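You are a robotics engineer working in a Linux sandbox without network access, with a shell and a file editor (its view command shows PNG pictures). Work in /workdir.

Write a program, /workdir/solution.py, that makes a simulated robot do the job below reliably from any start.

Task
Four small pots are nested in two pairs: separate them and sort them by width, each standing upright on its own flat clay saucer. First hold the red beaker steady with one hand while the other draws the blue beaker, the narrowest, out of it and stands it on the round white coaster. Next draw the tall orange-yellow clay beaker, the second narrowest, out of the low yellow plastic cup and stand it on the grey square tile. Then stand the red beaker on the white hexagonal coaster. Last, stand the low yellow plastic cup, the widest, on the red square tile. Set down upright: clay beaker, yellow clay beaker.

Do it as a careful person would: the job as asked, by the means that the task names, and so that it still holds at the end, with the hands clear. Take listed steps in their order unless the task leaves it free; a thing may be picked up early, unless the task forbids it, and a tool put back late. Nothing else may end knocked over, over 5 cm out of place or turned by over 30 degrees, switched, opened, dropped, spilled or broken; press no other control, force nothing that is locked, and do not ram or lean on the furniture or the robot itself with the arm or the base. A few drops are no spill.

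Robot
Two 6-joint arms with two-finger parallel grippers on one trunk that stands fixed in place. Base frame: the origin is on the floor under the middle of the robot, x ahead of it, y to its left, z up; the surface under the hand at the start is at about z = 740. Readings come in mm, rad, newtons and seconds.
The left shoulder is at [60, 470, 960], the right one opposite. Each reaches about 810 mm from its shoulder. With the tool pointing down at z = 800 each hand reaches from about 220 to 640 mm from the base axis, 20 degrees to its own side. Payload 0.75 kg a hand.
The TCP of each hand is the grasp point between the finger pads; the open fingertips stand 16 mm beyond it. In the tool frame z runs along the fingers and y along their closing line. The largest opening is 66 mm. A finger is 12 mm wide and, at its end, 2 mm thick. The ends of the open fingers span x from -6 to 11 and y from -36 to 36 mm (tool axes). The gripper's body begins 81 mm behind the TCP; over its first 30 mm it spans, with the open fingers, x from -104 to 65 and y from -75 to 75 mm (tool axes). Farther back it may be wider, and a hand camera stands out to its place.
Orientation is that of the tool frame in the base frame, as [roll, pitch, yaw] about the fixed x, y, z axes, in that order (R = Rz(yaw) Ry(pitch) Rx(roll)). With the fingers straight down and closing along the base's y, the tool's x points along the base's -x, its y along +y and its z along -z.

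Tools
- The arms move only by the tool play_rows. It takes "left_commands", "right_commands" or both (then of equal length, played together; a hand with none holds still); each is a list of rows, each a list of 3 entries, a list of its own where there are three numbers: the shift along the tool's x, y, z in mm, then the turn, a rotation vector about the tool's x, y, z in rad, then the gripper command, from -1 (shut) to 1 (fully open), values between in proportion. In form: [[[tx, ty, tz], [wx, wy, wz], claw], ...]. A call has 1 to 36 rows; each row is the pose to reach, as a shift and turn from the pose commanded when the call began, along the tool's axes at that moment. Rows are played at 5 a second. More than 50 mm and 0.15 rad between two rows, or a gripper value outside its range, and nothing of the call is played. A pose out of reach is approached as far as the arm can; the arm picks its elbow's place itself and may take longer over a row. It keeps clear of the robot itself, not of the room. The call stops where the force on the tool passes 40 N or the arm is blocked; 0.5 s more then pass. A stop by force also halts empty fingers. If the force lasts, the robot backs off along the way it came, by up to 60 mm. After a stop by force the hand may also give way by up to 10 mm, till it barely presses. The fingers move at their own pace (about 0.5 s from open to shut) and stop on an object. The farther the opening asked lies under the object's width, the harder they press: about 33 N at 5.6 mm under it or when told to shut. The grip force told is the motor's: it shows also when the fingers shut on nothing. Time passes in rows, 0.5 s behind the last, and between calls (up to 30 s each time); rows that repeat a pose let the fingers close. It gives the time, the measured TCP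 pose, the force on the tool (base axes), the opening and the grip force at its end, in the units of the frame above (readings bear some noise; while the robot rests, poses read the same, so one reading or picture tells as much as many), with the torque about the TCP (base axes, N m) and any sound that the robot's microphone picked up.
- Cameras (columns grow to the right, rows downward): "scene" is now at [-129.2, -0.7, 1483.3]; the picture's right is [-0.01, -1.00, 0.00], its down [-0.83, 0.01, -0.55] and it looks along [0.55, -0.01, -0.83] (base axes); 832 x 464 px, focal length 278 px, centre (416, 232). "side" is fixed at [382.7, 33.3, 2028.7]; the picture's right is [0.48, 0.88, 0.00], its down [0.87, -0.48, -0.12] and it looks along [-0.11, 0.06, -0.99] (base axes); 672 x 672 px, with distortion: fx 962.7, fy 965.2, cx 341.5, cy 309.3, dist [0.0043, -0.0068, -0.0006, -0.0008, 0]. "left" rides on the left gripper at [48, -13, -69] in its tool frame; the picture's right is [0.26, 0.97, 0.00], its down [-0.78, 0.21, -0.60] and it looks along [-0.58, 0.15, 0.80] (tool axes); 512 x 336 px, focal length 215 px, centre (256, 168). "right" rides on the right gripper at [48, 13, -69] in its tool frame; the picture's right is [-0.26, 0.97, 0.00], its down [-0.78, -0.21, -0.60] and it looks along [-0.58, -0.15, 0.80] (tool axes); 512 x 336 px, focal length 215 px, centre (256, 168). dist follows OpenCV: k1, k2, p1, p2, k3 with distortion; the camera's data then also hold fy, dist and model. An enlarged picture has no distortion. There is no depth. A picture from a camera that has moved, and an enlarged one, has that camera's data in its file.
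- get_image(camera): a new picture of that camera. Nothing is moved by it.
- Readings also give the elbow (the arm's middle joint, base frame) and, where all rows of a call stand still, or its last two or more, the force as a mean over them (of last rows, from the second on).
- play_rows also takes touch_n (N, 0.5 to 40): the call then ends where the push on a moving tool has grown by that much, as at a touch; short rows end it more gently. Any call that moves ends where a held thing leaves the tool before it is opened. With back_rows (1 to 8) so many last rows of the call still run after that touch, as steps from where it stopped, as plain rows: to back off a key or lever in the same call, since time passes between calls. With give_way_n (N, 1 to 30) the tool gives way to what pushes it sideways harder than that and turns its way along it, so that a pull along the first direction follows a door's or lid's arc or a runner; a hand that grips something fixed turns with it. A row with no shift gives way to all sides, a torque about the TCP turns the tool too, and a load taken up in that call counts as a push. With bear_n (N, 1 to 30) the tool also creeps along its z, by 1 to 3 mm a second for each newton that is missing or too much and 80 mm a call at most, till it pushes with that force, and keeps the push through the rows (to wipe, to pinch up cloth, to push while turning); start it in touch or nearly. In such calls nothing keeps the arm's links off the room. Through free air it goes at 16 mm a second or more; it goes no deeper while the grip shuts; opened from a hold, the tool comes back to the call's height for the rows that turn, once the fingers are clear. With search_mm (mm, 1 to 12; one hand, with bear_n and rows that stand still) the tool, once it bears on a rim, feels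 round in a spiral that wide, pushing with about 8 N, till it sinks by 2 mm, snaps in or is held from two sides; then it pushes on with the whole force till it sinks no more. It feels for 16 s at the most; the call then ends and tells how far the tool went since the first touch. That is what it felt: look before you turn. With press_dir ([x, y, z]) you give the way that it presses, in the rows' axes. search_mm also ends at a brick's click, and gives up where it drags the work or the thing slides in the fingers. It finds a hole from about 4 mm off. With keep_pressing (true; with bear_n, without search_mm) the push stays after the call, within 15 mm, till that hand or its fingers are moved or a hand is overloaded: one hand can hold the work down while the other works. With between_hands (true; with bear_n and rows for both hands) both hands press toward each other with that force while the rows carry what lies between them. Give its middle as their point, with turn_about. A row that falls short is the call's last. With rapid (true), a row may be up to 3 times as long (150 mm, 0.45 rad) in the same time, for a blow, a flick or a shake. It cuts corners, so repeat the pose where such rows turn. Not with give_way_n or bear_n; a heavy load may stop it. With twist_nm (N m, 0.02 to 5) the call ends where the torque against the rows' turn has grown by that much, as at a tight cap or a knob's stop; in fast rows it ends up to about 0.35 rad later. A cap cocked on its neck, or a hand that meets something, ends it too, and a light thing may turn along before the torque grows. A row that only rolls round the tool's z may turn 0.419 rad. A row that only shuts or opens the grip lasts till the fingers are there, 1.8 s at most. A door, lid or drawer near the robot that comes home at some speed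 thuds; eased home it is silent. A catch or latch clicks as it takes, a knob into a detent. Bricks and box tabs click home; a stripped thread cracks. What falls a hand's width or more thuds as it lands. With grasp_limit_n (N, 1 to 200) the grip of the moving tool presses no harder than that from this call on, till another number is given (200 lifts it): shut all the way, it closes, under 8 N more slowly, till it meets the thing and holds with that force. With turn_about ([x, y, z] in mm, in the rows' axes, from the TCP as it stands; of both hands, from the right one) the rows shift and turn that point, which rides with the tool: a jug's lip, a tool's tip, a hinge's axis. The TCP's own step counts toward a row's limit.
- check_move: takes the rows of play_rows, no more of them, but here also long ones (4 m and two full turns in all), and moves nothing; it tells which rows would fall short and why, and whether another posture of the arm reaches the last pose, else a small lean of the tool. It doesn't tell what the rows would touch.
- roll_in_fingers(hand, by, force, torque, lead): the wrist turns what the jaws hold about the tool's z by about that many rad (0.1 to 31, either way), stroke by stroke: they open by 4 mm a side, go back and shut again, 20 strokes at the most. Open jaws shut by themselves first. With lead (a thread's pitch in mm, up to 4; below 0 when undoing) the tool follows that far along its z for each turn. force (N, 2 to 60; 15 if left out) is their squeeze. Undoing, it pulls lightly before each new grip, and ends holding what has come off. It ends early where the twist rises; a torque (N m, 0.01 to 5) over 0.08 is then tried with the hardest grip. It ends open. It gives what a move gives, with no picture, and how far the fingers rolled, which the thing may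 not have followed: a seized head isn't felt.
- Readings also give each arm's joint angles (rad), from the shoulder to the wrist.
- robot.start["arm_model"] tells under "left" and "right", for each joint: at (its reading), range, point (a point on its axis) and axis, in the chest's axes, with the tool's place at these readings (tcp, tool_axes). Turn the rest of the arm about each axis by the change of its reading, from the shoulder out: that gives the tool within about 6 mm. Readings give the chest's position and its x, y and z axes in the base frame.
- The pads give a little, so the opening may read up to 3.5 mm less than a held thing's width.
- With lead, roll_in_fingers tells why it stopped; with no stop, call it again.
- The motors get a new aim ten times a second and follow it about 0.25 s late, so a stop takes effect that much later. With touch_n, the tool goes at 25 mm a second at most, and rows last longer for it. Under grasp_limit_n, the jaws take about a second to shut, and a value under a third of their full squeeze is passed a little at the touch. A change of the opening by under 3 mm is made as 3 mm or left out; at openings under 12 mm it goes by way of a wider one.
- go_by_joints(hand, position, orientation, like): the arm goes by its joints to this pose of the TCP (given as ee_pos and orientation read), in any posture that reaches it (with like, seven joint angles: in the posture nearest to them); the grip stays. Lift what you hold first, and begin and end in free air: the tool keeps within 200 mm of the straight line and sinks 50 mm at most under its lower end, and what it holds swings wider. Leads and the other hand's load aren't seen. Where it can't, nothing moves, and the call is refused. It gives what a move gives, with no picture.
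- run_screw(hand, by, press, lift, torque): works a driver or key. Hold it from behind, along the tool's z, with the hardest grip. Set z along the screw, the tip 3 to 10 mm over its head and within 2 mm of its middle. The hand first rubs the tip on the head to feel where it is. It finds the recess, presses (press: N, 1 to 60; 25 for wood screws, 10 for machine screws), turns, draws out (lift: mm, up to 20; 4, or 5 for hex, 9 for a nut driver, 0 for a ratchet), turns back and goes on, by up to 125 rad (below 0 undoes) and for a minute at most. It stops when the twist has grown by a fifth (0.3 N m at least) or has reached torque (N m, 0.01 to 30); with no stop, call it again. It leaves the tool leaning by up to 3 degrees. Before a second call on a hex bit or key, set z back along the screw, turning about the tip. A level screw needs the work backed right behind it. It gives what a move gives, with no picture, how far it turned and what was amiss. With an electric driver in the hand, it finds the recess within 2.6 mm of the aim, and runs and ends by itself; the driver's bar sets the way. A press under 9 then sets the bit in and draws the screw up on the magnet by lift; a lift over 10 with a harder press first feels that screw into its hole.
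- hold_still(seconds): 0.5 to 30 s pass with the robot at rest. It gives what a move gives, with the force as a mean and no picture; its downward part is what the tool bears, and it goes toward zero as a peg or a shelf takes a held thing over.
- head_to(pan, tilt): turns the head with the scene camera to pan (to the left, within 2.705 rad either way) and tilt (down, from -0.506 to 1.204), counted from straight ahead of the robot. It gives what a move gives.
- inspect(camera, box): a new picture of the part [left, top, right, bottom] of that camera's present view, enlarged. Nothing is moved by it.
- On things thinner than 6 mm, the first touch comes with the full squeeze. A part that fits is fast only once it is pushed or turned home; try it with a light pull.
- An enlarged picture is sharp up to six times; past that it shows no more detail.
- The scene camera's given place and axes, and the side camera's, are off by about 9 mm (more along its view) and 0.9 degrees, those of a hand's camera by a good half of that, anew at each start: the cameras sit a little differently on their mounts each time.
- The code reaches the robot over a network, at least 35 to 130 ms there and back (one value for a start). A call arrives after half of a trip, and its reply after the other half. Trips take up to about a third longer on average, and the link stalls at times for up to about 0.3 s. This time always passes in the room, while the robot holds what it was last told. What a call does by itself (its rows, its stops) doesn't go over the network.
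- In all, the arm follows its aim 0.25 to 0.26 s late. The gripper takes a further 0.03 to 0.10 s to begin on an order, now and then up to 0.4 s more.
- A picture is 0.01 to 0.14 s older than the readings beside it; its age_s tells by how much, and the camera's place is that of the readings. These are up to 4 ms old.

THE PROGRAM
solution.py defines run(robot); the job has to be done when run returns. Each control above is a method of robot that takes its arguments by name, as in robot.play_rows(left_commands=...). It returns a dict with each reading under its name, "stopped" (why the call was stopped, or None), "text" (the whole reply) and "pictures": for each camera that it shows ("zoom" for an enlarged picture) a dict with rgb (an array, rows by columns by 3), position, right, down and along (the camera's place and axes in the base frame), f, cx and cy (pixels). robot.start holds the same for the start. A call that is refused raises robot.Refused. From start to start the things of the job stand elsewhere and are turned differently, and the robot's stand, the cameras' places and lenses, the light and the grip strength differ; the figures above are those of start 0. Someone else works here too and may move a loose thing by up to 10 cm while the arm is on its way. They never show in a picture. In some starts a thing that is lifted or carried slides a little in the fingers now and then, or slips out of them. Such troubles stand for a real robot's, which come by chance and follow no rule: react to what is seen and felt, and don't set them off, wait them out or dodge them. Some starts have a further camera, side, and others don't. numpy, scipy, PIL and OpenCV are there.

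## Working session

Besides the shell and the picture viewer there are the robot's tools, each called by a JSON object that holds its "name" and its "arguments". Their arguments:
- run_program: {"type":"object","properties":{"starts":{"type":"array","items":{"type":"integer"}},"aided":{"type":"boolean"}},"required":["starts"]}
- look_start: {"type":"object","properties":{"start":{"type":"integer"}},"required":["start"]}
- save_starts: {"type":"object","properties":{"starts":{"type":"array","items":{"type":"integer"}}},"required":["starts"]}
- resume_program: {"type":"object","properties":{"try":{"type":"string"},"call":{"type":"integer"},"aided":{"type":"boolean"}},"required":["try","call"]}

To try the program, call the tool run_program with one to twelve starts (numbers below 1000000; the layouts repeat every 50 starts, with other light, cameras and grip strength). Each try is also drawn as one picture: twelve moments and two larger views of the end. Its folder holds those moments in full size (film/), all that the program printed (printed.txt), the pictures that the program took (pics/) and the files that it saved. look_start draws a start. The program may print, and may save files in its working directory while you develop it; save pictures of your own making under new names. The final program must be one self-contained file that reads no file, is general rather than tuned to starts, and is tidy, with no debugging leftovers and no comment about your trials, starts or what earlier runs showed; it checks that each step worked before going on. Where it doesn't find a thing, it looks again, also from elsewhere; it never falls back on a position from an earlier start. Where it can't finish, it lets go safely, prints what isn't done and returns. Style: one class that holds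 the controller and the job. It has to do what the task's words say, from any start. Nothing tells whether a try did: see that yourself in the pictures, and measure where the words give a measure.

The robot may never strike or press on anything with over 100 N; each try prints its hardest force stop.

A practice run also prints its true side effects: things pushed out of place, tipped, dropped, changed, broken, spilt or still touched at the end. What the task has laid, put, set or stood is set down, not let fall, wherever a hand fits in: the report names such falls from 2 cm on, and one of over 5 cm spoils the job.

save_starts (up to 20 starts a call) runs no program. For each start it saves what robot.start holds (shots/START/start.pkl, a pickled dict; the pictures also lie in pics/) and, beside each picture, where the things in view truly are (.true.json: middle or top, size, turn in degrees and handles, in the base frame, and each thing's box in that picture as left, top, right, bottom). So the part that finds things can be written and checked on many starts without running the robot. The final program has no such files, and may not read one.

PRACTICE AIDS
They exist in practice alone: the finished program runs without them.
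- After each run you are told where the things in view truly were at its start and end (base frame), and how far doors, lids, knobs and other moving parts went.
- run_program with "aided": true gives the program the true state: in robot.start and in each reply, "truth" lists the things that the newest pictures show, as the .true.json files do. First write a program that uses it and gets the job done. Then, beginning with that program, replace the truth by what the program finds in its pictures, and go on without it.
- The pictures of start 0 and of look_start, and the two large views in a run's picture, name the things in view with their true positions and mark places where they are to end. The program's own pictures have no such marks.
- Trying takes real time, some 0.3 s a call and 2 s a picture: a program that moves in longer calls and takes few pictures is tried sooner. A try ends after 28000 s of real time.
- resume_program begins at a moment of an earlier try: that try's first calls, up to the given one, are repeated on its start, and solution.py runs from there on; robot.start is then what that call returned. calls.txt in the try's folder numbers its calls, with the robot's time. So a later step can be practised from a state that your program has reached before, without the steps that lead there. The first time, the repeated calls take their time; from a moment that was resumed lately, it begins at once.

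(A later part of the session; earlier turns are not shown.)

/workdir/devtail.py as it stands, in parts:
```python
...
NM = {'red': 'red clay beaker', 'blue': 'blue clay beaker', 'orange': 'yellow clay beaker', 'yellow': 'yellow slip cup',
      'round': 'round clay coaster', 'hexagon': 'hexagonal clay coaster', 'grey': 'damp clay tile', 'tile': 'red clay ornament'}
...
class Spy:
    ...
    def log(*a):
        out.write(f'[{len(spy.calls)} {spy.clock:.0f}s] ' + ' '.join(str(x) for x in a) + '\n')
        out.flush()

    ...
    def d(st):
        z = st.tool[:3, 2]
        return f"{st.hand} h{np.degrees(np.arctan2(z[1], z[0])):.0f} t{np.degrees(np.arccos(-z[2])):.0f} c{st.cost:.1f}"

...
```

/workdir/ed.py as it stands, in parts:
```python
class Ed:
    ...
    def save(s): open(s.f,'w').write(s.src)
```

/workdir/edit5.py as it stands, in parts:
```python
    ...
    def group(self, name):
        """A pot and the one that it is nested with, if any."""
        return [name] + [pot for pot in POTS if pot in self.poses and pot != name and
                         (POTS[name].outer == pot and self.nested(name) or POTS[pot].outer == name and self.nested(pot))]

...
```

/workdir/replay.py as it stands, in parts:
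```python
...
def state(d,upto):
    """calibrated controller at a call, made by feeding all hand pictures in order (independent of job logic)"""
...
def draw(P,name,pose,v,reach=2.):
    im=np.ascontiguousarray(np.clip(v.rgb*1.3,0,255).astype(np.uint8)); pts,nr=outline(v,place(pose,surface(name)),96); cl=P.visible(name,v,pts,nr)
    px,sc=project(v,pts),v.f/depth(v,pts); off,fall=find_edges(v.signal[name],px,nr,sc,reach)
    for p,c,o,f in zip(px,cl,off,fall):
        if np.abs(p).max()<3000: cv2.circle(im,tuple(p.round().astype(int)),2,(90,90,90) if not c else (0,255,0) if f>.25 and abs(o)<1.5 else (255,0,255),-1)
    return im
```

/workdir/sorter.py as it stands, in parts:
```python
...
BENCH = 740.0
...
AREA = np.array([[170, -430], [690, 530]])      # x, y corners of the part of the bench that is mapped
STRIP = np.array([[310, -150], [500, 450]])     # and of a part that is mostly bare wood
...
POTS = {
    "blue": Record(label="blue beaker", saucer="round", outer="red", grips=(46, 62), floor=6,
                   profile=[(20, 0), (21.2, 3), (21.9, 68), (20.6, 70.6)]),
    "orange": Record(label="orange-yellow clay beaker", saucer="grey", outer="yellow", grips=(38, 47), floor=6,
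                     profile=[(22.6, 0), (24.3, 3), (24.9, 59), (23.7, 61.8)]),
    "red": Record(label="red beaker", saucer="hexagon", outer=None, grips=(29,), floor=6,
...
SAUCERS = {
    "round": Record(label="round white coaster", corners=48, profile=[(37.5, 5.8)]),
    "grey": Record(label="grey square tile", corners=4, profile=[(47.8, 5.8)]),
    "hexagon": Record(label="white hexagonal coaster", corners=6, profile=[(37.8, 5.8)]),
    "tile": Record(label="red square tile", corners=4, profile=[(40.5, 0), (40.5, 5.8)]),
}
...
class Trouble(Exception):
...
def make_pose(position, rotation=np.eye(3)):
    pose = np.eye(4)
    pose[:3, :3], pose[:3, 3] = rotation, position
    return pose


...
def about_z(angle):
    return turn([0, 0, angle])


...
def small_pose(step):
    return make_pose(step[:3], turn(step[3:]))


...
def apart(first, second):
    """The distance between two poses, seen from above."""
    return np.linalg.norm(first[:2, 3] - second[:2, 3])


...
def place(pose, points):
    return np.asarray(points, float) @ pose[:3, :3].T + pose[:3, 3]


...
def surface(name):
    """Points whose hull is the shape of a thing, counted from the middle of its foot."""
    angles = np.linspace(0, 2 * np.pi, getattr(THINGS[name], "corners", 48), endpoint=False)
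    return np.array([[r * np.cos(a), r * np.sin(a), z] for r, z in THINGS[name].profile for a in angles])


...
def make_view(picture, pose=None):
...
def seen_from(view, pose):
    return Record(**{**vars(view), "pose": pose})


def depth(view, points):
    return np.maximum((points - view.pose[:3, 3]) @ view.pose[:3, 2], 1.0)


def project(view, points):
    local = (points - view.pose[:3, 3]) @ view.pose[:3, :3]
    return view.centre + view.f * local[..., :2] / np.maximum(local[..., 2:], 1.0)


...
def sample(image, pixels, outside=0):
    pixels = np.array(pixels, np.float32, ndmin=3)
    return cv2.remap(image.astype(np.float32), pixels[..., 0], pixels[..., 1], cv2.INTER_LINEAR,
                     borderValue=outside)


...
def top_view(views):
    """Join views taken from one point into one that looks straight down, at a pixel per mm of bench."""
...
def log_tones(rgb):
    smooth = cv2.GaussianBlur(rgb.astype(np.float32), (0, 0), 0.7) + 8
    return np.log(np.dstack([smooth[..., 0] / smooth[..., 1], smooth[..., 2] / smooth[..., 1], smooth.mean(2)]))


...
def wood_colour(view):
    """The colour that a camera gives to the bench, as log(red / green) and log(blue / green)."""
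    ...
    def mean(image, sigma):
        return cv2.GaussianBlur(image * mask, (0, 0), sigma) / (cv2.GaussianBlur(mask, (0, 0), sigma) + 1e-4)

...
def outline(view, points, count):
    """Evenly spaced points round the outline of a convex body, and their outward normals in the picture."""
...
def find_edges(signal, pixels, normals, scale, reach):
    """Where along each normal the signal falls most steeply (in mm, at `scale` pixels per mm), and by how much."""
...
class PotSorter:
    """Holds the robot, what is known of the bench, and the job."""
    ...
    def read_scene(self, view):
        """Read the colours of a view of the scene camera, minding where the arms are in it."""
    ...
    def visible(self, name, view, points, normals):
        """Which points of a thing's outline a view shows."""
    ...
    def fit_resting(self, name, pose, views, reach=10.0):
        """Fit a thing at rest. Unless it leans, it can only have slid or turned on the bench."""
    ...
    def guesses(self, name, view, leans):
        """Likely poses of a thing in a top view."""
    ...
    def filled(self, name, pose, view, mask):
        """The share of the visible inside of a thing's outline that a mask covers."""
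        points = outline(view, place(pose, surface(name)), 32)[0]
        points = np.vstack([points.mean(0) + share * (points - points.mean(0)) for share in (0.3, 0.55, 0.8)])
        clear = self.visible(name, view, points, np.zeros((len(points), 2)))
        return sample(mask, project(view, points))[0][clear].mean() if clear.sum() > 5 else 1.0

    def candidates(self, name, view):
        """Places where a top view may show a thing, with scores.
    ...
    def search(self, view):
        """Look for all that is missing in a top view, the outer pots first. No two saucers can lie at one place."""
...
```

View /workdir/runs/026_start1122/film.png

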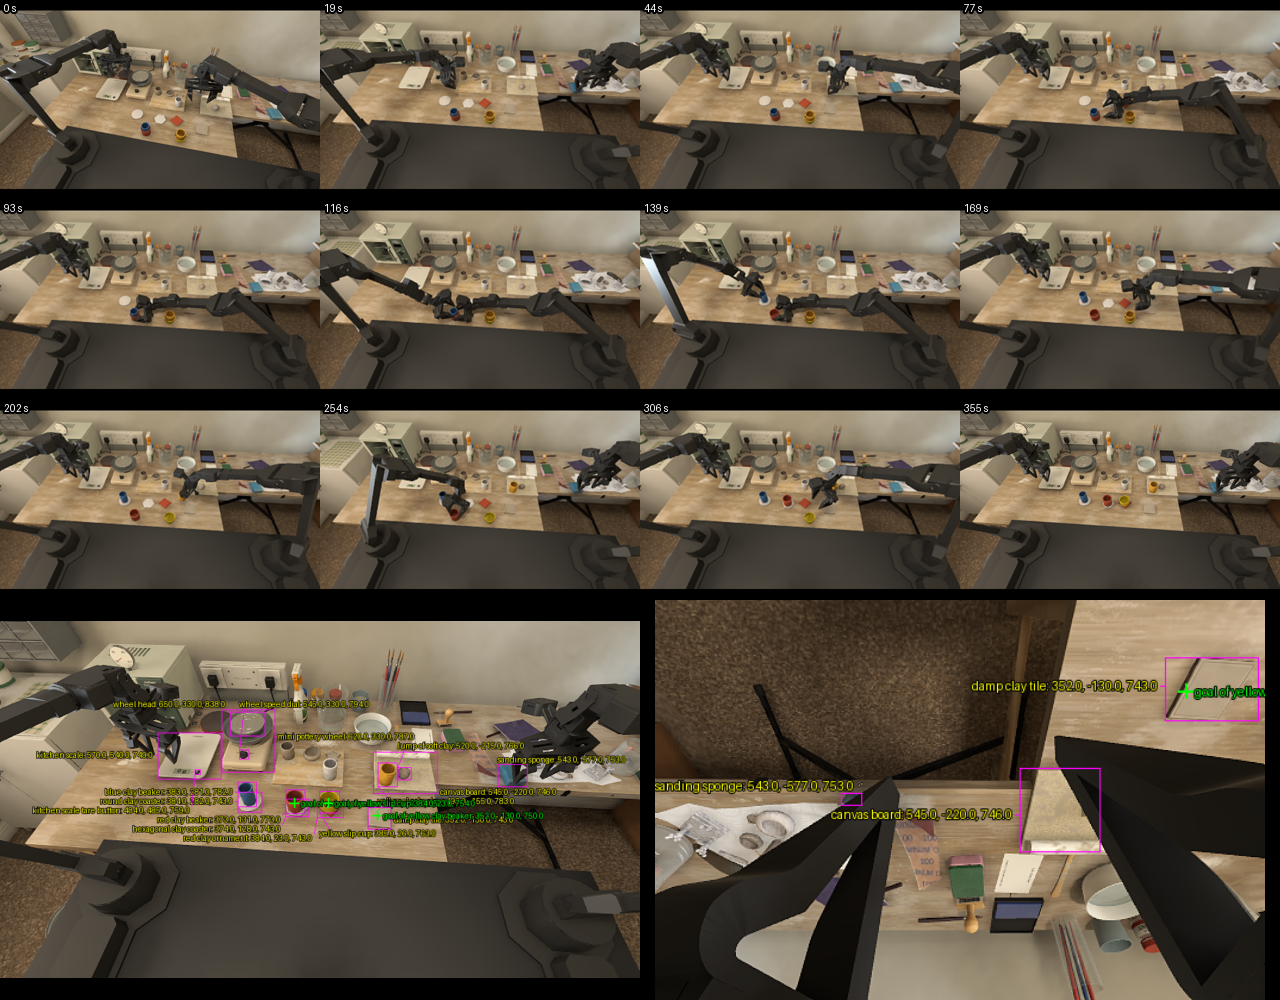

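```bash
cd /workdir && cat replay.py; echo ---; cat t28.py; echo ---; cat t27.py; ls runs | sed 's/_start.*//' | uniq -c | tr '\n' ' '; ls cases | wc -l; df -h . | tail -1
```

```text
"""offline replay of a run with the current sorter.py; stops at call `upto` or when the calls diverge"""
import pickle,sys; import sorter; from sorter import *; from mont import *
np.set_printoptions(suppress=True,linewidth=200,precision=2)
class End(BaseException): pass
class Fake:
    class Refused(Exception): pass
    def __init__(s,d,upto): s.start,s.calls=pickle.load(open(f'runs/{d}/log.pkl','rb')); s.k=0; s.upto=upto
    def __getattr__(s,name):
        def call(**kw):
            if s.k>=min(s.upto,len(s.calls)) or s.calls[s.k][0]!=name: raise End()
            s.k+=1; return s.calls[s.k-1][2]
        return call
def state(d,upto):
    """calibrated controller at a call, made by feeding all hand pictures in order (independent of job logic)"""
    rb=Fake(d,upto); P=PotSorter(rb); V={h:[] for h in SIDE}; Z=[]; done=set(); P.views=[]
    for k,(n,kw,r) in enumerate(rb.calls[:upto]):
        if isinstance(r,str): continue
        if 'left_ee_pos' in r:
            b={h:P.joints(h) for h in SIDE}; P.readings=r
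            for h in SIDE: P.loosen(h,np.linalg.norm(P.joints(h)-b[h]))
        elif n=='get_image' and kw['camera']=='scene': P.scene=make_view(r['pictures']['scene'])
        elif n=='inspect':
            z=make_view(r['pictures']['zoom']); z=seen_from(z,z.pose@small_pose(P.calibration[SCENE]))
            if z.f<1500:
                Z.append(z)
                if len(Z)%4==0:
                    v=top_view(Z[-4:]); P.wood['scene']=wood_colour(v); P.bench=P.read_scene(v)
                    if P.map is None: P.map=P.bench; P.map.grain=grain(v.light,v.wood)
                    else: P.update(P.bench)
            else: P.views.append(P.read_scene(z))
        elif n=='get_image':
            h=kw['camera']; rb.k=k; v=P.hand_view(h); V[h].append(v); P.views.append(v)
            if h not in done and sum(w.matched for w in V[h])>=4 and P.match_fingers(h,V[h]): done.add(h)
    return P
def draw(P,name,pose,v,reach=2.):
    im=np.ascontiguousarray(np.clip(v.rgb*1.3,0,255).astype(np.uint8)); pts,nr=outline(v,place(pose,surface(name)),96); cl=P.visible(name,v,pts,nr)
    px,sc=project(v,pts),v.f/depth(v,pts); off,fall=find_edges(v.signal[name],px,nr,sc,reach)
    for p,c,o,f in zip(px,cl,off,fall):
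        if np.abs(p).max()<3000: cv2.circle(im,tuple(p.round().astype(int)),2,(90,90,90) if not c else (0,255,0) if f>.25 and abs(o)<1.5 else (255,0,255),-1)
    return im
---
"""cache the calibration of each run after its calibrate()"""
from replay import *
import glob,os,re
from multiprocessing import Pool
def one(d):
    if os.path.exists(d+'/cal.pkl'): return
    k=int(re.search(r'\[(\d+) \d+s\] SURVEY',open(d+'/log.txt').read()).group(1))
    pickle.dump(state(d[5:],k).calibration,open(d+'/cal.pkl','wb'))
if __name__=='__main__': Pool(2).map(one,sum([sorted(glob.glob(f'runs/{p}*')) for p in sys.argv[1:]],[]))
---
"""regression: first and last survey of logged runs, searched from scratch; module given as argv[1]"""
import sys,glob,pickle,importlib,numpy as np
from multiprocessing import Pool
S=importlib.import_module(sys.argv[1]); globals().update({k:v for k,v in vars(S).items() if not k.startswith('__')})
exec(open('devtail.py').read().split('np.set_print')[0].split('traceback\n')[1])
class R: pass
def one(d):
    st,calls=pickle.load(open(d+'/log.pkl','rb')); rb=R(); rb.start=st; P=S.PotSorter(rb); Z=[]; out=[]; T={}; sup={}; cal=pickle.load(open(d+'/cal.pkl','rb'))
    for k,(n,kw,r) in enumerate(calls):
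        if isinstance(r,str): continue
        for t in r.get('truth') or []: T[t['name']]=t
        if 'left_ee_pos' in r: P.readings=r
        elif n=='get_image' and kw['camera']=='scene': P.scene=make_view(r['pictures']['scene'])
        elif n=='inspect':
            z=make_view(r['pictures']['zoom']); z=seen_from(z,z.pose@small_pose(cal[SCENE])); P.calibration=cal
            if z.f<1500:
                Z.append(z)
                if len(Z)%4==0:
                    v=top_view(Z[-4:]); P.wood['scene']=wood_colour(v); b=P.read_scene(v)
                    if len(Z)==4 or min(P.readings[h+'_width'] for h in SIDE)<64 or not all(NM[n] in T for n in NM): continue
                    P.poses={n:p for n,p in P.poses.items() if n in SAUCERS and any(np.linalg.norm(np.subtract(T[NM[n]]['centre'],T[NM[q]]['centre'])[:2])<15 for q in POTS)}; P.lifted={'x'} if 'PRINT' in open(d+'/log.txt').read() and d[-3:]!='264' else set(); P.update(b)
                    e={n:place(p,[0,0,height(n)/2 if n in POTS else 3.5])-T[NM[n]]['centre'] for n,p in P.poses.items()}
                    ref=e[min(e,key=lambda n:0)]; med=np.median(list(e.values()),0)
                    for n in NM:
                        if n not in e: out.append(f'{k}:{n} missing'); continue
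                        tl=np.degrees(np.arccos(min(P.poses[n][2,2],1)))
                        if np.linalg.norm((e[n]-med)[:2])>8 or abs(min(tl,180-tl)-min(T[NM[n]].get('tilt',0),180-T[NM[n]].get('tilt',0)))>10: out.append(f'{k}:{n} {(e[n]-med).round()} tilt {tl:.0f}')
                        sup.setdefault(n,[]).append(P.fit_resting(n,P.poses[n],[b]).support)
    return d[5:]+' '+' '.join(f'{n[:2]}{min(sup.get(n,[0])):.2f}' for n in NM)+' '+'; '.join(out)
if __name__=='__main__':
    for l in Pool(2).map(one,sum([sorted(glob.glob(f'runs/{p}*')) for p in sys.argv[2:]],[])): print(l)
      1 003       4 004       1 005       1 006       1 007       8 008       6 009       4 010       5 011      12 012      12 013      12 014      12 015      12 023       6 024      12 025      12 026 8
/dev/vda        252G   21G   61G  26% /
```

```bash
cd /workdir && cat > t37.py <<'E'
"""cache the first calibrated bench view of each run (benches/NAME.pkl) with the truth"""
from replay import *
import glob,os,re
from multiprocessing import Pool
exec(open('devtail.py').read().split('np.set_print')[0].split('traceback\n')[1])
def one(d):
    f=f'benches/{d[5:]}.pkl'
    if os.path.exists(f) or not os.path.exists(d+'/log.txt'): return
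    m=re.search(r'\[(\d+) \d+s\] SURVEY',open(d+'/log.txt').read())
    if not m: return
    k=int(m.group(1))
    st,calls=pickle.load(open(d+'/log.pkl','rb'))
    if not os.path.exists(d+'/cal.pkl'): pickle.dump(state(d[5:],k).calibration,open(d+'/cal.pkl','wb'))
    cal=pickle.load(open(d+'/cal.pkl','rb')); T={}; out=[]; Z=[]; rd=st
    for i,(n,kw,r) in enumerate(calls):
        if isinstance(r,str): continue
        for t in r.get('truth') or []: T[t['name']]=t
        if 'left_ee_pos' in r: rd={a:b for a,b in r.items() if a not in('pictures','truth')}
        elif n=='get_image' and kw['camera']=='scene': scene=r['pictures']['scene']
        elif n=='inspect' and r['pictures']['zoom']['f']<1500:
            Z.append(r['pictures']['zoom'])
            if len(Z)==8: out=Z[4:]; break
    st={a:b for a,b in st.items() if a not in('pictures','truth')}
    pickle.dump(dict(start=st,readings=rd,cal=cal,scene=scene,zooms=out,T={n:T.get(NM[n]) for n in NM}),open(f,'wb'))
if __name__=='__main__':
    os.makedirs('benches',exist_ok=True)
    Pool(2).map(one,[d for d in sorted(glob.glob('runs/0*')) if int(d[5:8])>=8],chunksize=1)
E
time python3 t37.py; ls benches | wc -l
cat > bl.py <<'E'
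import pickle,numpy as np
def load(S,name):
    B=pickle.load(open(f'benches/{name}.pkl','rb')); P=S.PotSorter(S.Record(start=B['start'])); P.readings=B['readings']; P.calibration=B['cal']; P.scene=S.make_view(B['scene'])
    Z=[S.make_view(z) for z in B['zooms']]; Z=[S.seen_from(z,z.pose@S.small_pose(P.calibration[S.SCENE])) for z in Z]
    v=S.top_view(Z); P.wood['scene']=S.wood_colour(v); P.bench=P.read_scene(v); return P,B['T']
E
python3 - <<'E'
from replay import *; import bl
P,T=bl.load(sorter,'026_start1122'); v=P.bench
P.search(v)
im=None
for n in SAUCERS: del P.poses[n]
for g in P.guesses('grey',v,[0]):
    r=P.fit_resting('grey',g,[v],5.0); print(r.pose[:2,3],r.shown,round(r.support,2),round(P.filled('grey',r.pose,v,v.paint['grey']),2))
C=P.candidates('grey',v)
im=np.clip(v.rgb*1.2,0,255).astype(np.uint8)
rows=[im,np.dstack([np.clip(v.light*400+128,0,255)]*3).astype(np.uint8),np.dstack([v.paint['grey']*255,v.wood*255,v.hidden*255]).astype(np.uint8)]
rows=[r[60:460,150:750] for r in rows]
from PIL import Image
Image.fromarray(np.vstack([np.hstack(rows[:2]),np.hstack([rows[2],draw(P,'grey',C[0].pose,v)[60:460,150:750]])])).save('v/a.png')
E
```

```text
112
[ 627.35 -172.7 ] 1.0 0.45 0.89
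[538.32  26.86] 0.9791666666666666 0.5 0.63
[ 486.1  -273.72] 1.0 0.53 1.0
[ 489.64 -145.05] 1.0 0.6 1.0
[ 491.39 -273.64] 1.0 0.54 1.0
[485.32  25.73] 1.0 0.54 0.7
[ 628.6  -170.82] 1.0 0.46 0.88
[312.26 -11.2 ] 0.6770833333333334 0.28 1.0
real	3m25.614s
user	6m25.741s
sys	0m12.936s
```

View /workdir/v/a.png

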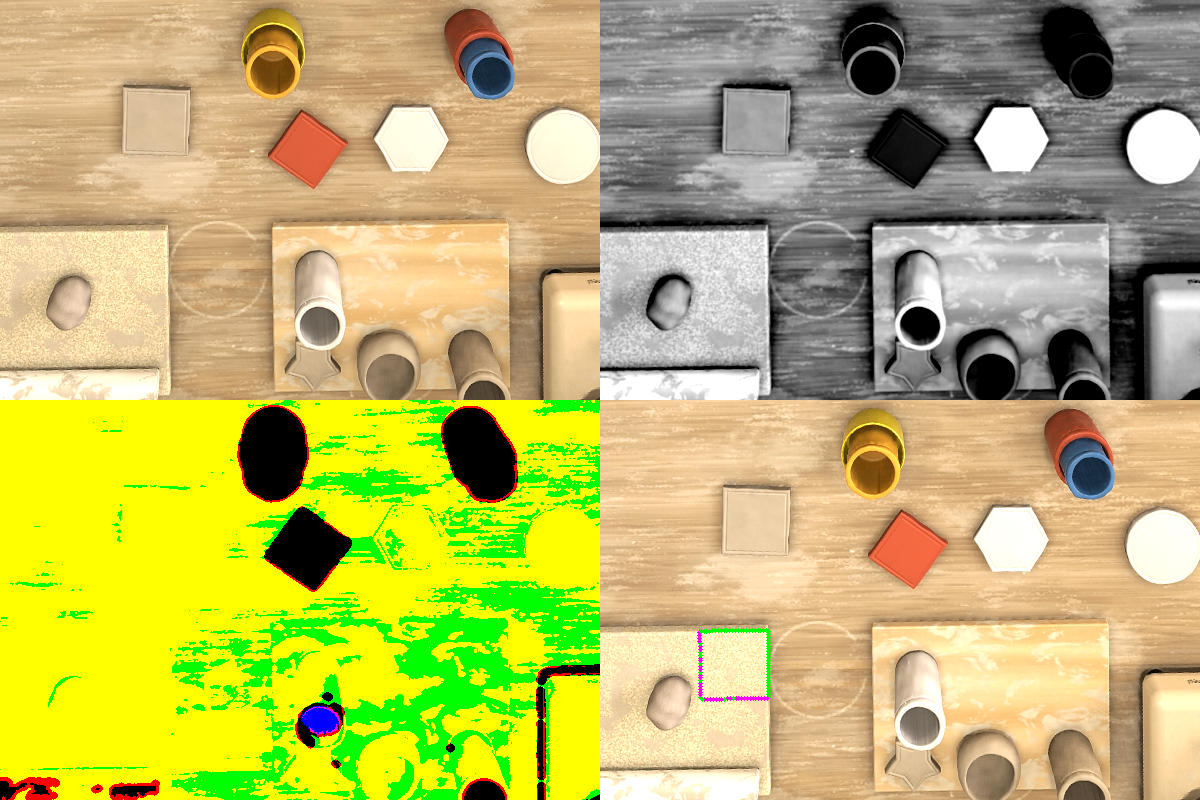

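```bash
cd /workdir && cat > t38.py <<'E'
"""features of true and false saucer candidates on the cached benches"""
import sys,glob,pickle,importlib,numpy as np,bl
from multiprocessing import Pool
import sorter as S
from sorter import *
def feats(P,n,pose,v):
    pts,nr=outline(v,place(pose,surface(n)),96); cl=P.visible(n,v,pts,nr); px,sc=project(v,pts),v.f/depth(v,pts)
    off,fall=find_edges(v.signal[n],px,nr,sc,2.); good=(fall>.25)&(np.abs(off)<1.5)
    ang=np.arctan2(*(pts-pose[:3,3])[:,1::-1].T)-np.arctan2(pose[1,0],pose[0,0]); q=(ang%(2*np.pi)//(np.pi/2)).astype(int)
    sides=[good[(q==i)&cl].mean() if ((q==i)&cl).sum()>5 else np.nan for i in range(4)]
    falls=[np.median(fall[(q==i)&cl]) if ((q==i)&cl).sum()>5 else np.nan for i in range(4)]
    inner=np.vstack([pts.mean(0)+s*(pts-pts.mean(0)) for s in (.15,.3,.45,.6,.7)]); ip=project(v,inner)
    outer=np.vstack([pts.mean(0)+s*(pts-pts.mean(0)) for s in (1.2,1.3,1.4)]); op=project(v,outer)
    tex=sample(v.tex,ip)[0]; tones=sample(v.tones,ip)[0]; to=sample(v.tones,op)[0]
    return dict(sides=sides,falls=falls,tex=np.median(tex),tex90=np.percentile(tex,85),otex=np.median(sample(v.tex,op)),tone=np.median(tones,0),otone=np.median(to,0))
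def one(f):
    name=f[8:-4]; P,T=bl.load(S,name); v=P.bench
    if not all(T.values()): return name,[]
    d=v.light-cv2.GaussianBlur(v.light,(0,0),3); v.tex=np.sqrt(cv2.GaussianBlur(d*d,(0,0),3)); 
    a,b=(STRIP-AREA[0]); wt=np.median(v.tex[a[0]:b[0],a[1]:b[1]][v.wood[a[0]:b[0],a[1]:b[1]]]); v.tex/=wt
    v.tones=log_tones(v.rgb)-[*P.wood['scene'],0]; v.tones[...,2]=v.light
    P.search(v); out=[]
    ref=np.median([P.poses[n][:2,3]-T[n]['centre'][:2] for n in P.poses],0)
    for n in SAUCERS: P.poses.pop(n,None)
    for n in SAUCERS:
        t=make_pose([*(T[n]['centre'][:2]+ref),BENCH])
        best=max((P.fit_resting(n,t@make_pose(0,about_z(a)),[v],8.) for a in np.arange(0,2*np.pi/SAUCERS[n].corners,0.2)),key=lambda r:r.support)
        R=[best]+[P.fit_resting(n,g,[v],5.) for g in P.guesses(n,v,[0])]
        for i,r in enumerate(R):
            out.append(dict(n=n,rank=i,true=apart(r.pose,t)<12,xy=r.pose[:2,3],sup=r.support,shown=r.shown,fill=P.filled(n,r.pose,v,v.paint[n]),wt=wt,other=[m for m in SAUCERS if m!=n and np.linalg.norm(r.pose[:2,3]-ref-T[m]['centre'][:2])<30],**feats(P,n,r.pose,v)))
    return name,out
if __name__=='__main__':
    pickle.dump(Pool(2).map(one,sorted(glob.glob('benches/*.pkl')),chunksize=2),open('t38.pkl','wb'))
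E
time python3 t38.py && python3 - <<'E'
import pickle,numpy as np
np.set_printoptions(precision=2,suppress=True,linewidth=200)
D=pickle.load(open('t38.pkl','rb')); q=[0,2,10,50,90,98,100]
for n in ('grey','round','hexagon','tile'):
    print('==',n)
    Tr=[c for _,o in D for c in o if c['n']==n and c['rank']==0]; Fa=[c for _,o in D for c in o if c['n']==n and not c['true'] and c['sup']>.45 and not c['other']]
    print(len(Tr),len(Fa),'true rank',np.bincount([min([c['rank'] for c in o if c['n']==n and c['rank'] and c['true']]+[9]) for _,o in D if o]))
    for lab,f in dict(sup=lambda c:c['sup'],shown=lambda c:c['shown'],fill=lambda c:c['fill'],minside=lambda c:np.nanmin(c['sides']),side2=lambda c:np.sort(c['sides'])[1],minfall=lambda c:np.nanmin(c['falls']),tex=lambda c:c['tex'],tex90=lambda c:c['tex90'],otex=lambda c:c['otex'],dr=lambda c:(c['tone']-c['otone'])[0],db=lambda c:(c['tone']-c['otone'])[1],dl=lambda c:(c['tone']-c['otone'])[2]).items():
        if n!='grey' and lab not in('sup','minside','tex','fill'): continue
        print(f'{lab:8}',np.nanpercentile([f(c) for c in Tr],q),np.nanpercentile([f(c) for c in Fa],q) if Fa else '')
E
```

```text
== grey
112 645 true rank [  0 111   0   0   0   0   0   0   0   1]
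sup      [0.72 0.82 0.9  0.99 1.   1.   1.  ] [0.45 0.47 0.49 0.56 0.6  0.65 0.71]
shown    [1. 1. 1. 1. 1. 1. 1.] [0.54 0.85 0.96 1.   1.   1.   1.  ]
fill     [1. 1. 1. 1. 1. 1. 1.] [0.34 0.5  0.59 0.97 1.   1.   1.  ]
minside  [0.   0.23 0.47 0.96 1.   1.   1.  ] [0.   0.   0.   0.04 0.13 0.21 0.42]
side2    [0.71 0.92 0.96 1.   1.   1.   1.  ] [0.   0.04 0.08 0.25 0.47 0.55 0.92]
minfall  [0.12 0.17 0.3  0.59 0.9  1.07 1.23] [-0.1  -0.01  0.02  0.07  0.17  0.19  0.28]
tex      [0.17 0.18 0.19 0.22 0.29 0.33 0.36] [0.18 0.38 0.41 1.01 2.76 3.19 3.45]
tex90    [0.36 0.39 0.42 0.54 0.62 0.65 0.7 ] [0.67 0.77 0.91 1.23 7.05 8.17 9.23]
otex     [1.01 1.04 1.1  1.25 1.52 1.56 1.61] [0.99 1.19 1.32 1.67 2.23 2.92 4.18]
dr       [-0.06 -0.06 -0.06 -0.05 -0.04 -0.03 -0.02] [-0.13 -0.1  -0.09 -0.04 -0.01  0.01  0.23]
db       [0.03 0.03 0.05 0.07 0.08 0.08 0.09] [-0.92 -0.02  0.    0.03  0.17  0.18  0.19]
dl       [-0.02 -0.    0.05  0.08  0.15  0.18  0.2 ] [-0.62 -0.11 -0.04  0.25  0.52  0.56  0.59]
== round
112 12 true rank [  0 112]
sup      [0.92 0.94 0.99 1.   1.   1.   1.  ] [0.45 0.45 0.45 0.47 0.49 0.51 0.51]
fill     [1. 1. 1. 1. 1. 1. 1.] [0.41 0.43 0.48 0.53 0.96 0.99 1.  ]
minside  [0.67 0.79 0.92 1.   1.   1.   1.  ] [0.   0.   0.   0.1  0.29 0.32 0.33]
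tex      [0.03 0.05 0.07 0.1  0.17 0.21 0.22] [0.13 0.58 2.21 3.13 3.27 3.47 3.52]
== hexagon
112 1 true rank [  0 112]
sup      [0.85 0.89 0.99 1.   1.   1.   1.  ] [0.48 0.48 0.48 0.48 0.48 0.48 0.48]
fill     [1. 1. 1. 1. 1. 1. 1.] [0.47 0.47 0.47 0.47 0.47 0.47 0.47]
minside  [0.42 0.63 0.88 1.   1.   1.   1.  ] [0. 0. 0. 0. 0. 0. 0.]
tex      [0.04 0.09 0.12 0.16 0.22 0.26 0.3 ] [3.55 3.55 3.55 3.55 3.55 3.55 3.55]
== tile
112 6 true rank [  0 112]
sup      [0.96 0.98 0.99 1.   1.   1.   1.  ] [0.46 0.47 0.48 0.5  0.56 0.61 0.62]
fill     [1. 1. 1. 1. 1. 1. 1.] [1. 1. 1. 1. 1. 1. 1.]
minside  [0.91 0.91 0.96 1.   1.   1.   1.  ] [0. 0. 0. 0. 0. 0. 0.]
tex      [0.08 0.11 0.13 0.19 0.34 0.46 0.53] [4.78 4.78 4.79 4.97 5.2  5.27 5.29]
real	3m44.150s
user	7m13.453s
sys	0m3.382s
<stdin>:8: RuntimeWarning: All-NaN axis encountered
```

```bash
cd /workdir && python3 - <<'E'
import pickle,numpy as np
np.set_printoptions(precision=2,suppress=True,linewidth=200)
D=pickle.load(open('t38.pkl','rb'))
F=[(name,c) for name,o in D for c in o if c['n']=='grey' and not c['true'] and not c['other']]
def show(name,c): print(name,c['xy'].round(),f"sup {c['sup']:.2f} sh {c['shown']:.2f} fill {c['fill']:.2f} tex {c['tex']:.2f} {c['tex90']:.2f}",np.array(c['sides']),np.array(c['falls']),c['tone']-c['otone'])
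print('false, high support')
for name,c in sorted(F,key=lambda x:-x[1]['sup'])[:14]: show(name,c)
print('false, smooth')
for name,c in sorted([x for x in F if x[1]['sup']>.5],key=lambda x:x[1]['tex'])[:10]: show(name,c)
print('true, low support')
for name,c in sorted([(name,c) for name,o in D for c in o if c['n']=='grey' and c['rank']==0],key=lambda x:x[1]['sup'])[:10]: show(name,c)
print('other saucer as grey')
for name,c in sorted([(name,c) for name,o in D for c in o if c['n']=='grey' and c['other']],key=lambda x:-x[1]['sup'])[:5]: show(name,c)
print('round<->hexagon')
for name,c in sorted([(name,c) for name,o in D for c in o if c['n'] in('round','hexagon') and c['other']],key=lambda x:-x[1]['sup'])[:5]: print(c['n'],c['other'],end=' '); show(name,c)
E
```

```text
false, high support
015_start114 [468. -52.] sup 0.71 sh 1.00 fill 0.90 tex 1.00 1.28 [0.42 0.96 0.42 1.  ] [0.28 0.31 0.32 0.5 ] [-0.03  0.03  0.14]
023_start183 [ 539. -200.] sup 0.70 sh 1.00 fill 1.00 tex 1.10 1.31 [1.   1.   0.33 0.25] [1.88 1.18 0.2  0.22] [-0.05  0.    0.27]
008_start1 [ 582. -151.] sup 0.69 sh 1.00 fill 1.00 tex 1.10 1.29 [1.   1.   0.33 0.33] [1.46 1.22 0.19 0.23] [-0.05  0.01  0.25]
025_start1001 [ 584. -155.] sup 0.69 sh 1.00 fill 1.00 tex 1.15 1.34 [1.   1.   0.33 0.29] [1.81 1.21 0.17 0.22] [-0.04  0.01  0.24]
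011_start13 [ 585. -152.] sup 0.68 sh 1.00 fill 1.00 tex 1.08 1.33 [1.   1.   0.33 0.25] [2.05 1.11 0.19 0.21] [-0.04  0.01  0.24]
025_start1013 [ 513. -277.] sup 0.68 sh 1.00 fill 0.92 tex 1.17 1.82 [0.08 0.62 1.   0.92] [0.07 0.43 1.8  0.57] [ 0.02 -0.01  0.06]
015_start115 [ 509. -269.] sup 0.67 sh 0.99 fill 0.96 tex 1.09 1.81 [0.04 0.75 1.   0.88] [0.06 0.39 1.11 0.58] [ 0.02 -0.01  0.07]
013_start34 [ 520. -323.] sup 0.67 sh 1.00 fill 0.95 tex 1.12 1.73 [0.08 0.58 1.   1.  ] [0.08 0.33 1.01 0.6 ] [ 0.03 -0.02  0.06]
015_start109 [647. 246.] sup 0.67 sh 0.75 fill 0.98 tex 0.43 1.21 [0.12 0.96 0.92  nan] [0.03 3.52 2.72  nan] [-0.03  0.04  0.44]
015_start110 [590. -28.] sup 0.66 sh 0.89 fill 0.74 tex 2.24 7.95 [1.   0.08 1.   0.46] [1.34 0.1  2.   0.17] [-0.08  0.16  0.08]
015_start118 [569.  17.] sup 0.66 sh 0.85 fill 0.73 tex 1.00 2.89 [0.79 0.17 0.79 0.2 ] [0.94 0.15 1.64 0.  ] [-0.04  0.12 -0.09]
024_start337 [ 478. -201.] sup 0.66 sh 1.00 fill 1.00 tex 1.02 1.19 [1.   1.   0.25 0.29] [1.82 1.03 0.17 0.23] [-0.05  0.    0.26]
026_start1116 [ 517. -372.] sup 0.66 sh 1.00 fill 0.96 tex 1.08 1.81 [0.08 0.54 1.   1.  ] [0.05 0.39 1.12 0.57] [ 0.04 -0.02  0.08]
012_start23 [580. -27.] sup 0.65 sh 0.85 fill 0.74 tex 0.94 2.87 [0.88 0.25 1.   0.1 ] [1.26 0.16 1.75 0.03] [-0.05  0.12  0.06]
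false, smooth
013_start39 [644. 195.] sup 0.56 sh 0.99 fill 0.84 tex 0.18 1.87 [0.09 0.92 0.92 0.29] [0.01 3.18 2.97 0.08] [-0.13  0.08  0.41]
013_start39 [644. 195.] sup 0.56 sh 0.99 fill 0.84 tex 0.18 1.87 [0.09 0.92 0.92 0.29] [0.01 3.15 2.94 0.08] [-0.13  0.08  0.41]
012_start18 [590. 290.] sup 0.56 sh 1.00 fill 0.85 tex 0.30 1.56 [0.12 0.92 0.92 0.29] [0.01 2.84 3.2  0.06] [-0.12  0.05  0.56]
012_start18 [590. 290.] sup 0.56 sh 1.00 fill 0.85 tex 0.30 1.57 [0.12 0.92 0.92 0.29] [0.02 2.83 3.18 0.06] [-0.12  0.05  0.56]
024_start322 [539. 312.] sup 0.59 sh 0.92 fill 1.00 tex 0.34 0.87 [0.05 1.   0.88 0.3 ] [0.02 3.05 0.52 0.14] [-0.05  0.06  0.5 ]
026_start1137 [544. 254.] sup 0.57 sh 0.91 fill 1.00 tex 0.35 0.67 [0.15 1.   0.83 0.21] [0.04 3.28 0.42 0.13] [-0.04  0.05  0.45]
015_start104 [539. 241.] sup 0.52 sh 0.98 fill 0.97 tex 0.35 1.03 [0.14 0.92 0.92 0.08] [0.01 3.27 2.49 0.08] [-0.03  0.03  0.54]
015_start110 [596. 256.] sup 0.59 sh 0.92 fill 1.00 tex 0.36 0.97 [0.   1.   0.96 0.25] [0.02 3.14 0.48 0.11] [-0.04  0.04  0.49]
015_start114 [599. 187.] sup 0.54 sh 0.99 fill 0.97 tex 0.38 1.23 [0.13 0.92 0.92 0.12] [0.02 3.38 2.16 0.08] [-0.02  0.02  0.56]
015_start114 [599. 186.] sup 0.56 sh 0.99 fill 0.97 tex 0.38 1.23 [0.13 0.92 0.92 0.12] [0.02 3.36 2.17 0.08] [-0.03  0.02  0.56]
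true, low support
026_start1122 [ 348. -123.] sup 0.72 sh 1.00 fill 1.00 tex 0.18 0.54 [0.83 1.   0.92 0.  ] [1.09 2.26 1.28 0.29] [-0.03  0.06  0.05]
023_start106 [354. -96.] sup 0.81 sh 1.00 fill 1.00 tex 0.26 0.56 [1.   1.   1.   0.12] [1.33 2.5  1.17 0.24] [-0.05  0.07  0.08]
008_start6 [354. -92.] sup 0.82 sh 1.00 fill 1.00 tex 0.20 0.52 [1.   1.   1.   0.21] [1.44 2.61 1.24 0.23] [-0.04  0.07  0.11]
010_start12 [ 405. -223.] sup 0.82 sh 1.00 fill 1.00 tex 0.21 0.47 [0.33 1.   1.   0.96] [0.16 1.13 2.57 1.59] [-0.03  0.04  0.07]
011_start12 [ 403. -228.] sup 0.82 sh 1.00 fill 1.00 tex 0.21 0.43 [0.29 1.   1.   0.96] [0.14 1.14 2.63 1.58] [-0.03  0.04  0.07]
015_start112 [ 412. -228.] sup 0.82 sh 1.00 fill 1.00 tex 0.20 0.44 [0.33 1.   1.   0.96] [0.12 1.07 2.49 1.46] [-0.04  0.06  0.07]
025_start1001 [ 445. -170.] sup 0.83 sh 1.00 fill 1.00 tex 0.18 0.57 [0.38 1.   1.   0.96] [0.21 1.4  2.6  1.54] [-0.04  0.06  0.06]
009_start1 [ 443. -165.] sup 0.85 sh 1.00 fill 1.00 tex 0.18 0.54 [0.46 1.   1.   0.96] [0.23 1.44 2.5  1.31] [-0.04  0.05  0.06]
009_start6 [354. -94.] sup 0.85 sh 1.00 fill 1.00 tex 0.19 0.50 [1.   1.   1.   0.38] [1.49 2.6  1.25 0.24] [-0.04  0.07  0.11]
008_start1 [ 443. -166.] sup 0.86 sh 1.00 fill 1.00 tex 0.18 0.49 [1.   1.   0.96 0.46] [1.48 2.49 1.29 0.23] [-0.04  0.05  0.07]
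other saucer as grey
023_start289 [514.  22.] sup 0.55 sh 1.00 fill 0.26 tex 0.37 3.44 [0.46 0.25 0.42 1.  ] [2.12 0.28 2.84 0.5 ] [-0.12  0.2   0.42]
013_start39 [514.  22.] sup 0.52 sh 1.00 fill 0.20 tex 0.22 2.74 [0.42 0.12 0.46 0.96] [1.04 0.08 2.86 0.42] [-0.14  0.29  0.31]
026_start1139 [514.  23.] sup 0.51 sh 1.00 fill 0.27 tex 0.22 3.05 [0.42 0.21 0.38 1.  ] [1.89 0.1  1.9  0.43] [-0.12  0.2   0.42]
012_start25 [462.  43.] sup 0.47 sh 1.00 fill 0.77 tex 0.21 3.38 [0.38 0.17 0.33 0.88] [1.6  0.07 1.9  0.32] [-0.11  0.2   0.42]
009_start2 [449.  46.] sup 0.45 sh 0.85 fill 0.26 tex 0.22 4.06 [0.33 0.58 0.21 0.54] [0.26 2.82 0.12 1.48] [-0.12  0.2   0.42]
round<->hexagon
round ['hexagon'] 023_start264 [461.  27.] sup 0.85 sh 1.00 fill 1.00 tex 0.21 1.48 [0.21 0.46 0.38 0.38] [0.35 0.94 1.24 1.01] [-0.12  0.2   0.45]
round ['hexagon'] 011_start12 [449.  31.] sup 0.83 sh 1.00 fill 1.00 tex 0.17 1.46 [0.25 0.21 0.42 0.25] [0.45 0.78 1.05 0.84] [-0.12  0.19  0.4 ]
round ['hexagon'] 012_start18 [458. 150.] sup 0.80 sh 1.00 fill 1.00 tex 0.06 1.17 [0.25 0.21 0.33 0.46] [0.68 0.6  0.71 1.4 ] [-0.13  0.28  0.32]
round ['hexagon'] 026_start1134 [484. 196.] sup 0.80 sh 1.00 fill 1.00 tex 0.16 1.33 [0.21 0.25 0.46 0.42] [0.35 0.53 0.86 1.04] [-0.13  0.2   0.41]
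round ['hexagon'] 009_start6 [519. 156.] sup 0.79 sh 1.00 fill 1.00 tex 0.14 1.41 [0.29 0.17 0.38 0.25] [0.84 0.48 0.76 1.1 ] [-0.12  0.2   0.43]
```

```bash
cd /workdir && cat > t39.py <<'E'
"""variants of the grey tile's signal / paint on the cached benches"""
import sys,glob,pickle,importlib,numpy as np,bl,os
from multiprocessing import Pool
import sorter as S
from sorter import *
def one(f):
    name=f[8:-4]; P,T=bl.load(S,name); v=P.bench
    for n in POTS: P.poses[n]=make_pose([*T[n]['centre'][:2],T[n]['foot_top_z'][0]])
    D=dict(pickle.load(open('t38.pkl','rb')))[name]; txy=[c for c in D if c['n']=='grey' and c['rank']==0][0]['xy']
    for n in POTS: P.poses[n][:2,3]+=txy-T['grey']['centre'][:2]
    tones=log_tones(v.rgb); red,blue=np.moveaxis(tones[...,:2]-P.wood['scene'],2,0).astype(np.float32); light=v.light
    rough=cv2.GaussianBlur(np.abs(light-cv2.GaussianBlur(light,(0,0),2)),(0,0),2); rough/=np.median(rough[v.wood])
    out={}
    for k in (0,1,2):
        v.signal['grey']=(light+k*(blue-red))/0.25
        G=P.guesses('grey',v,[0]); res=[]
        t=make_pose([*txy,BENCH],about_z(np.radians(T['grey'].get('turn',T['grey'].get('yaw',0))+45)))
        for i,g in enumerate([t]+G):
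            r=P.fit_resting('grey',g,[v],5.)
            res.append((i,apart(r.pose,t)<12,r.support,r.shown,[P.filled('grey',r.pose,v,v.paint['grey']&(rough<x)) for x in (9,.8,.65,.5)],r.pose[:2,3]-txy))
        out[k]=res
    return name,out
if __name__=='__main__':
    pickle.dump(Pool(2).map(one,sorted(glob.glob('benches/*.pkl')),chunksize=2),open('t39.pkl','wb'))
E
python3 -c "
import pickle;print(pickle.load(open('benches/026_start1122.pkl','rb'))['T']['grey'])"; time python3 t39.py && python3 - <<'E'
import pickle,numpy as np
np.set_printoptions(precision=2,suppress=True,linewidth=200)
D=pickle.load(open('t39.pkl','rb')); q=[0,2,10,50,90,98,100]
for k in (0,1,2):
    print('k',k,'rank',np.bincount([min([c[0] for c in o[k] if c[0] and c[1]]+[9]) for _,o in D]))
    Tr=[max((c for c in o[k] if c[1]),key=lambda c:c[2]) for _,o in D]; Fa=[c for _,o in D for c in o[k] if not c[1]]
    print(' sup',np.percentile([c[2] for c in Tr],q),np.percentile([c[2] for c in Fa],q),'shift',np.mean([c[5] for c in Tr],0),np.abs([c[5] for c in Tr]).max(0))
    for j in range(4):
        print('  fill',j,np.percentile([c[4][j] for c in Tr],q),np.percentile([c[4][j] for c in Fa],q),'score',np.percentile([c[2]*c[4][j]**.5 for c in Tr],[0,2,50]),np.percentile([c[2]*c[4][j]**.5 for c in Fa],[50,98,100]))
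E
```

```text
{'name': 'damp clay tile', 'centre': [352.0, -130.0, 743.0], 'size': [69.0, 69.0, 7.0], 'yaw': 177.0, 'tilt': 0, 'foot_top_z': [740.0, 747.0]}
k 0 rank [  0 111   0   0   0   0   0   0   0   1]
 sup [0.72 0.81 0.86 0.99 1.   1.   1.  ] [0.19 0.38 0.47 0.56 0.6  0.65 0.71] shift [0.01 0.  ] [0.17 0.11]
  fill 0 [1. 1. 1. 1. 1. 1. 1.] [0.2  0.45 0.56 0.97 1.   1.   1.  ] score [0.72 0.81 0.99] [0.51 0.63 0.7 ]
  fill 1 [0.71 0.72 0.74 0.78 0.85 0.89 0.92] [0.   0.01 0.02 0.21 0.81 0.83 0.95] score [0.63 0.71 0.87] [0.26 0.5  0.6 ]
  fill 2 [0.68 0.69 0.71 0.74 0.79 0.82 0.84] [0.   0.   0.   0.12 0.77 0.8  0.92] score [0.6  0.69 0.84] [0.2  0.48 0.57]
  fill 3 [0.66 0.67 0.67 0.71 0.74 0.76 0.78] [0.   0.   0.   0.06 0.7  0.75 0.86] score [0.59 0.68 0.82] [0.14 0.46 0.54]
k 1 rank [  0 111   0   0   0   1]
 sup [0.74 0.84 0.93 1.   1.   1.   1.  ] [0.28 0.39 0.46 0.58 0.67 0.71 0.77] shift [0.01 0.  ] [0.42 0.19]
  fill 0 [1. 1. 1. 1. 1. 1. 1.] [0.01 0.32 0.51 0.85 1.   1.   1.  ] score [0.74 0.84 1.  ] [0.5  0.69 0.77]
  fill 1 [0.71 0.72 0.74 0.78 0.85 0.89 0.92] [0.   0.01 0.03 0.22 0.79 0.84 0.86] score [0.64 0.76 0.87] [0.28 0.52 0.62]
  fill 2 [0.67 0.69 0.71 0.74 0.79 0.82 0.85] [0.   0.   0.01 0.12 0.75 0.82 0.84] score [0.61 0.73 0.85] [0.21 0.5  0.61]
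  fill 3 [0.66 0.67 0.67 0.71 0.74 0.76 0.79] [0.   0.   0.   0.05 0.67 0.78 0.83] score [0.61 0.72 0.82] [0.14 0.49 0.59]
k 2 rank [  0 111   0   0   1]
 sup [0.74 0.84 0.95 1.   1.   1.   1.  ] [0.31 0.37 0.46 0.58 0.69 0.72 0.79] shift [0.   0.02] [0.53 0.4 ]
  fill 0 [1. 1. 1. 1. 1. 1. 1.] [0.  0.3 0.5 0.8 1.  1.  1. ] score [0.74 0.84 1.  ] [0.5  0.71 0.77]
  fill 1 [0.71 0.72 0.74 0.79 0.86 0.89 0.92] [0.   0.   0.05 0.25 0.78 0.84 0.86] score [0.64 0.75 0.87] [0.31 0.55 0.65]
  fill 2 [0.67 0.69 0.71 0.75 0.79 0.82 0.85] [0.   0.   0.01 0.13 0.74 0.84 0.86] score [0.61 0.74 0.85] [0.23 0.53 0.59]
  fill 3 [0.66 0.66 0.67 0.71 0.74 0.76 0.79] [0.   0.   0.   0.05 0.67 0.82 0.85] score [0.61 0.71 0.82] [0.15 0.5  0.55]
real	1m58.170s
user	3m47.804s
sys	0m2.902s
```

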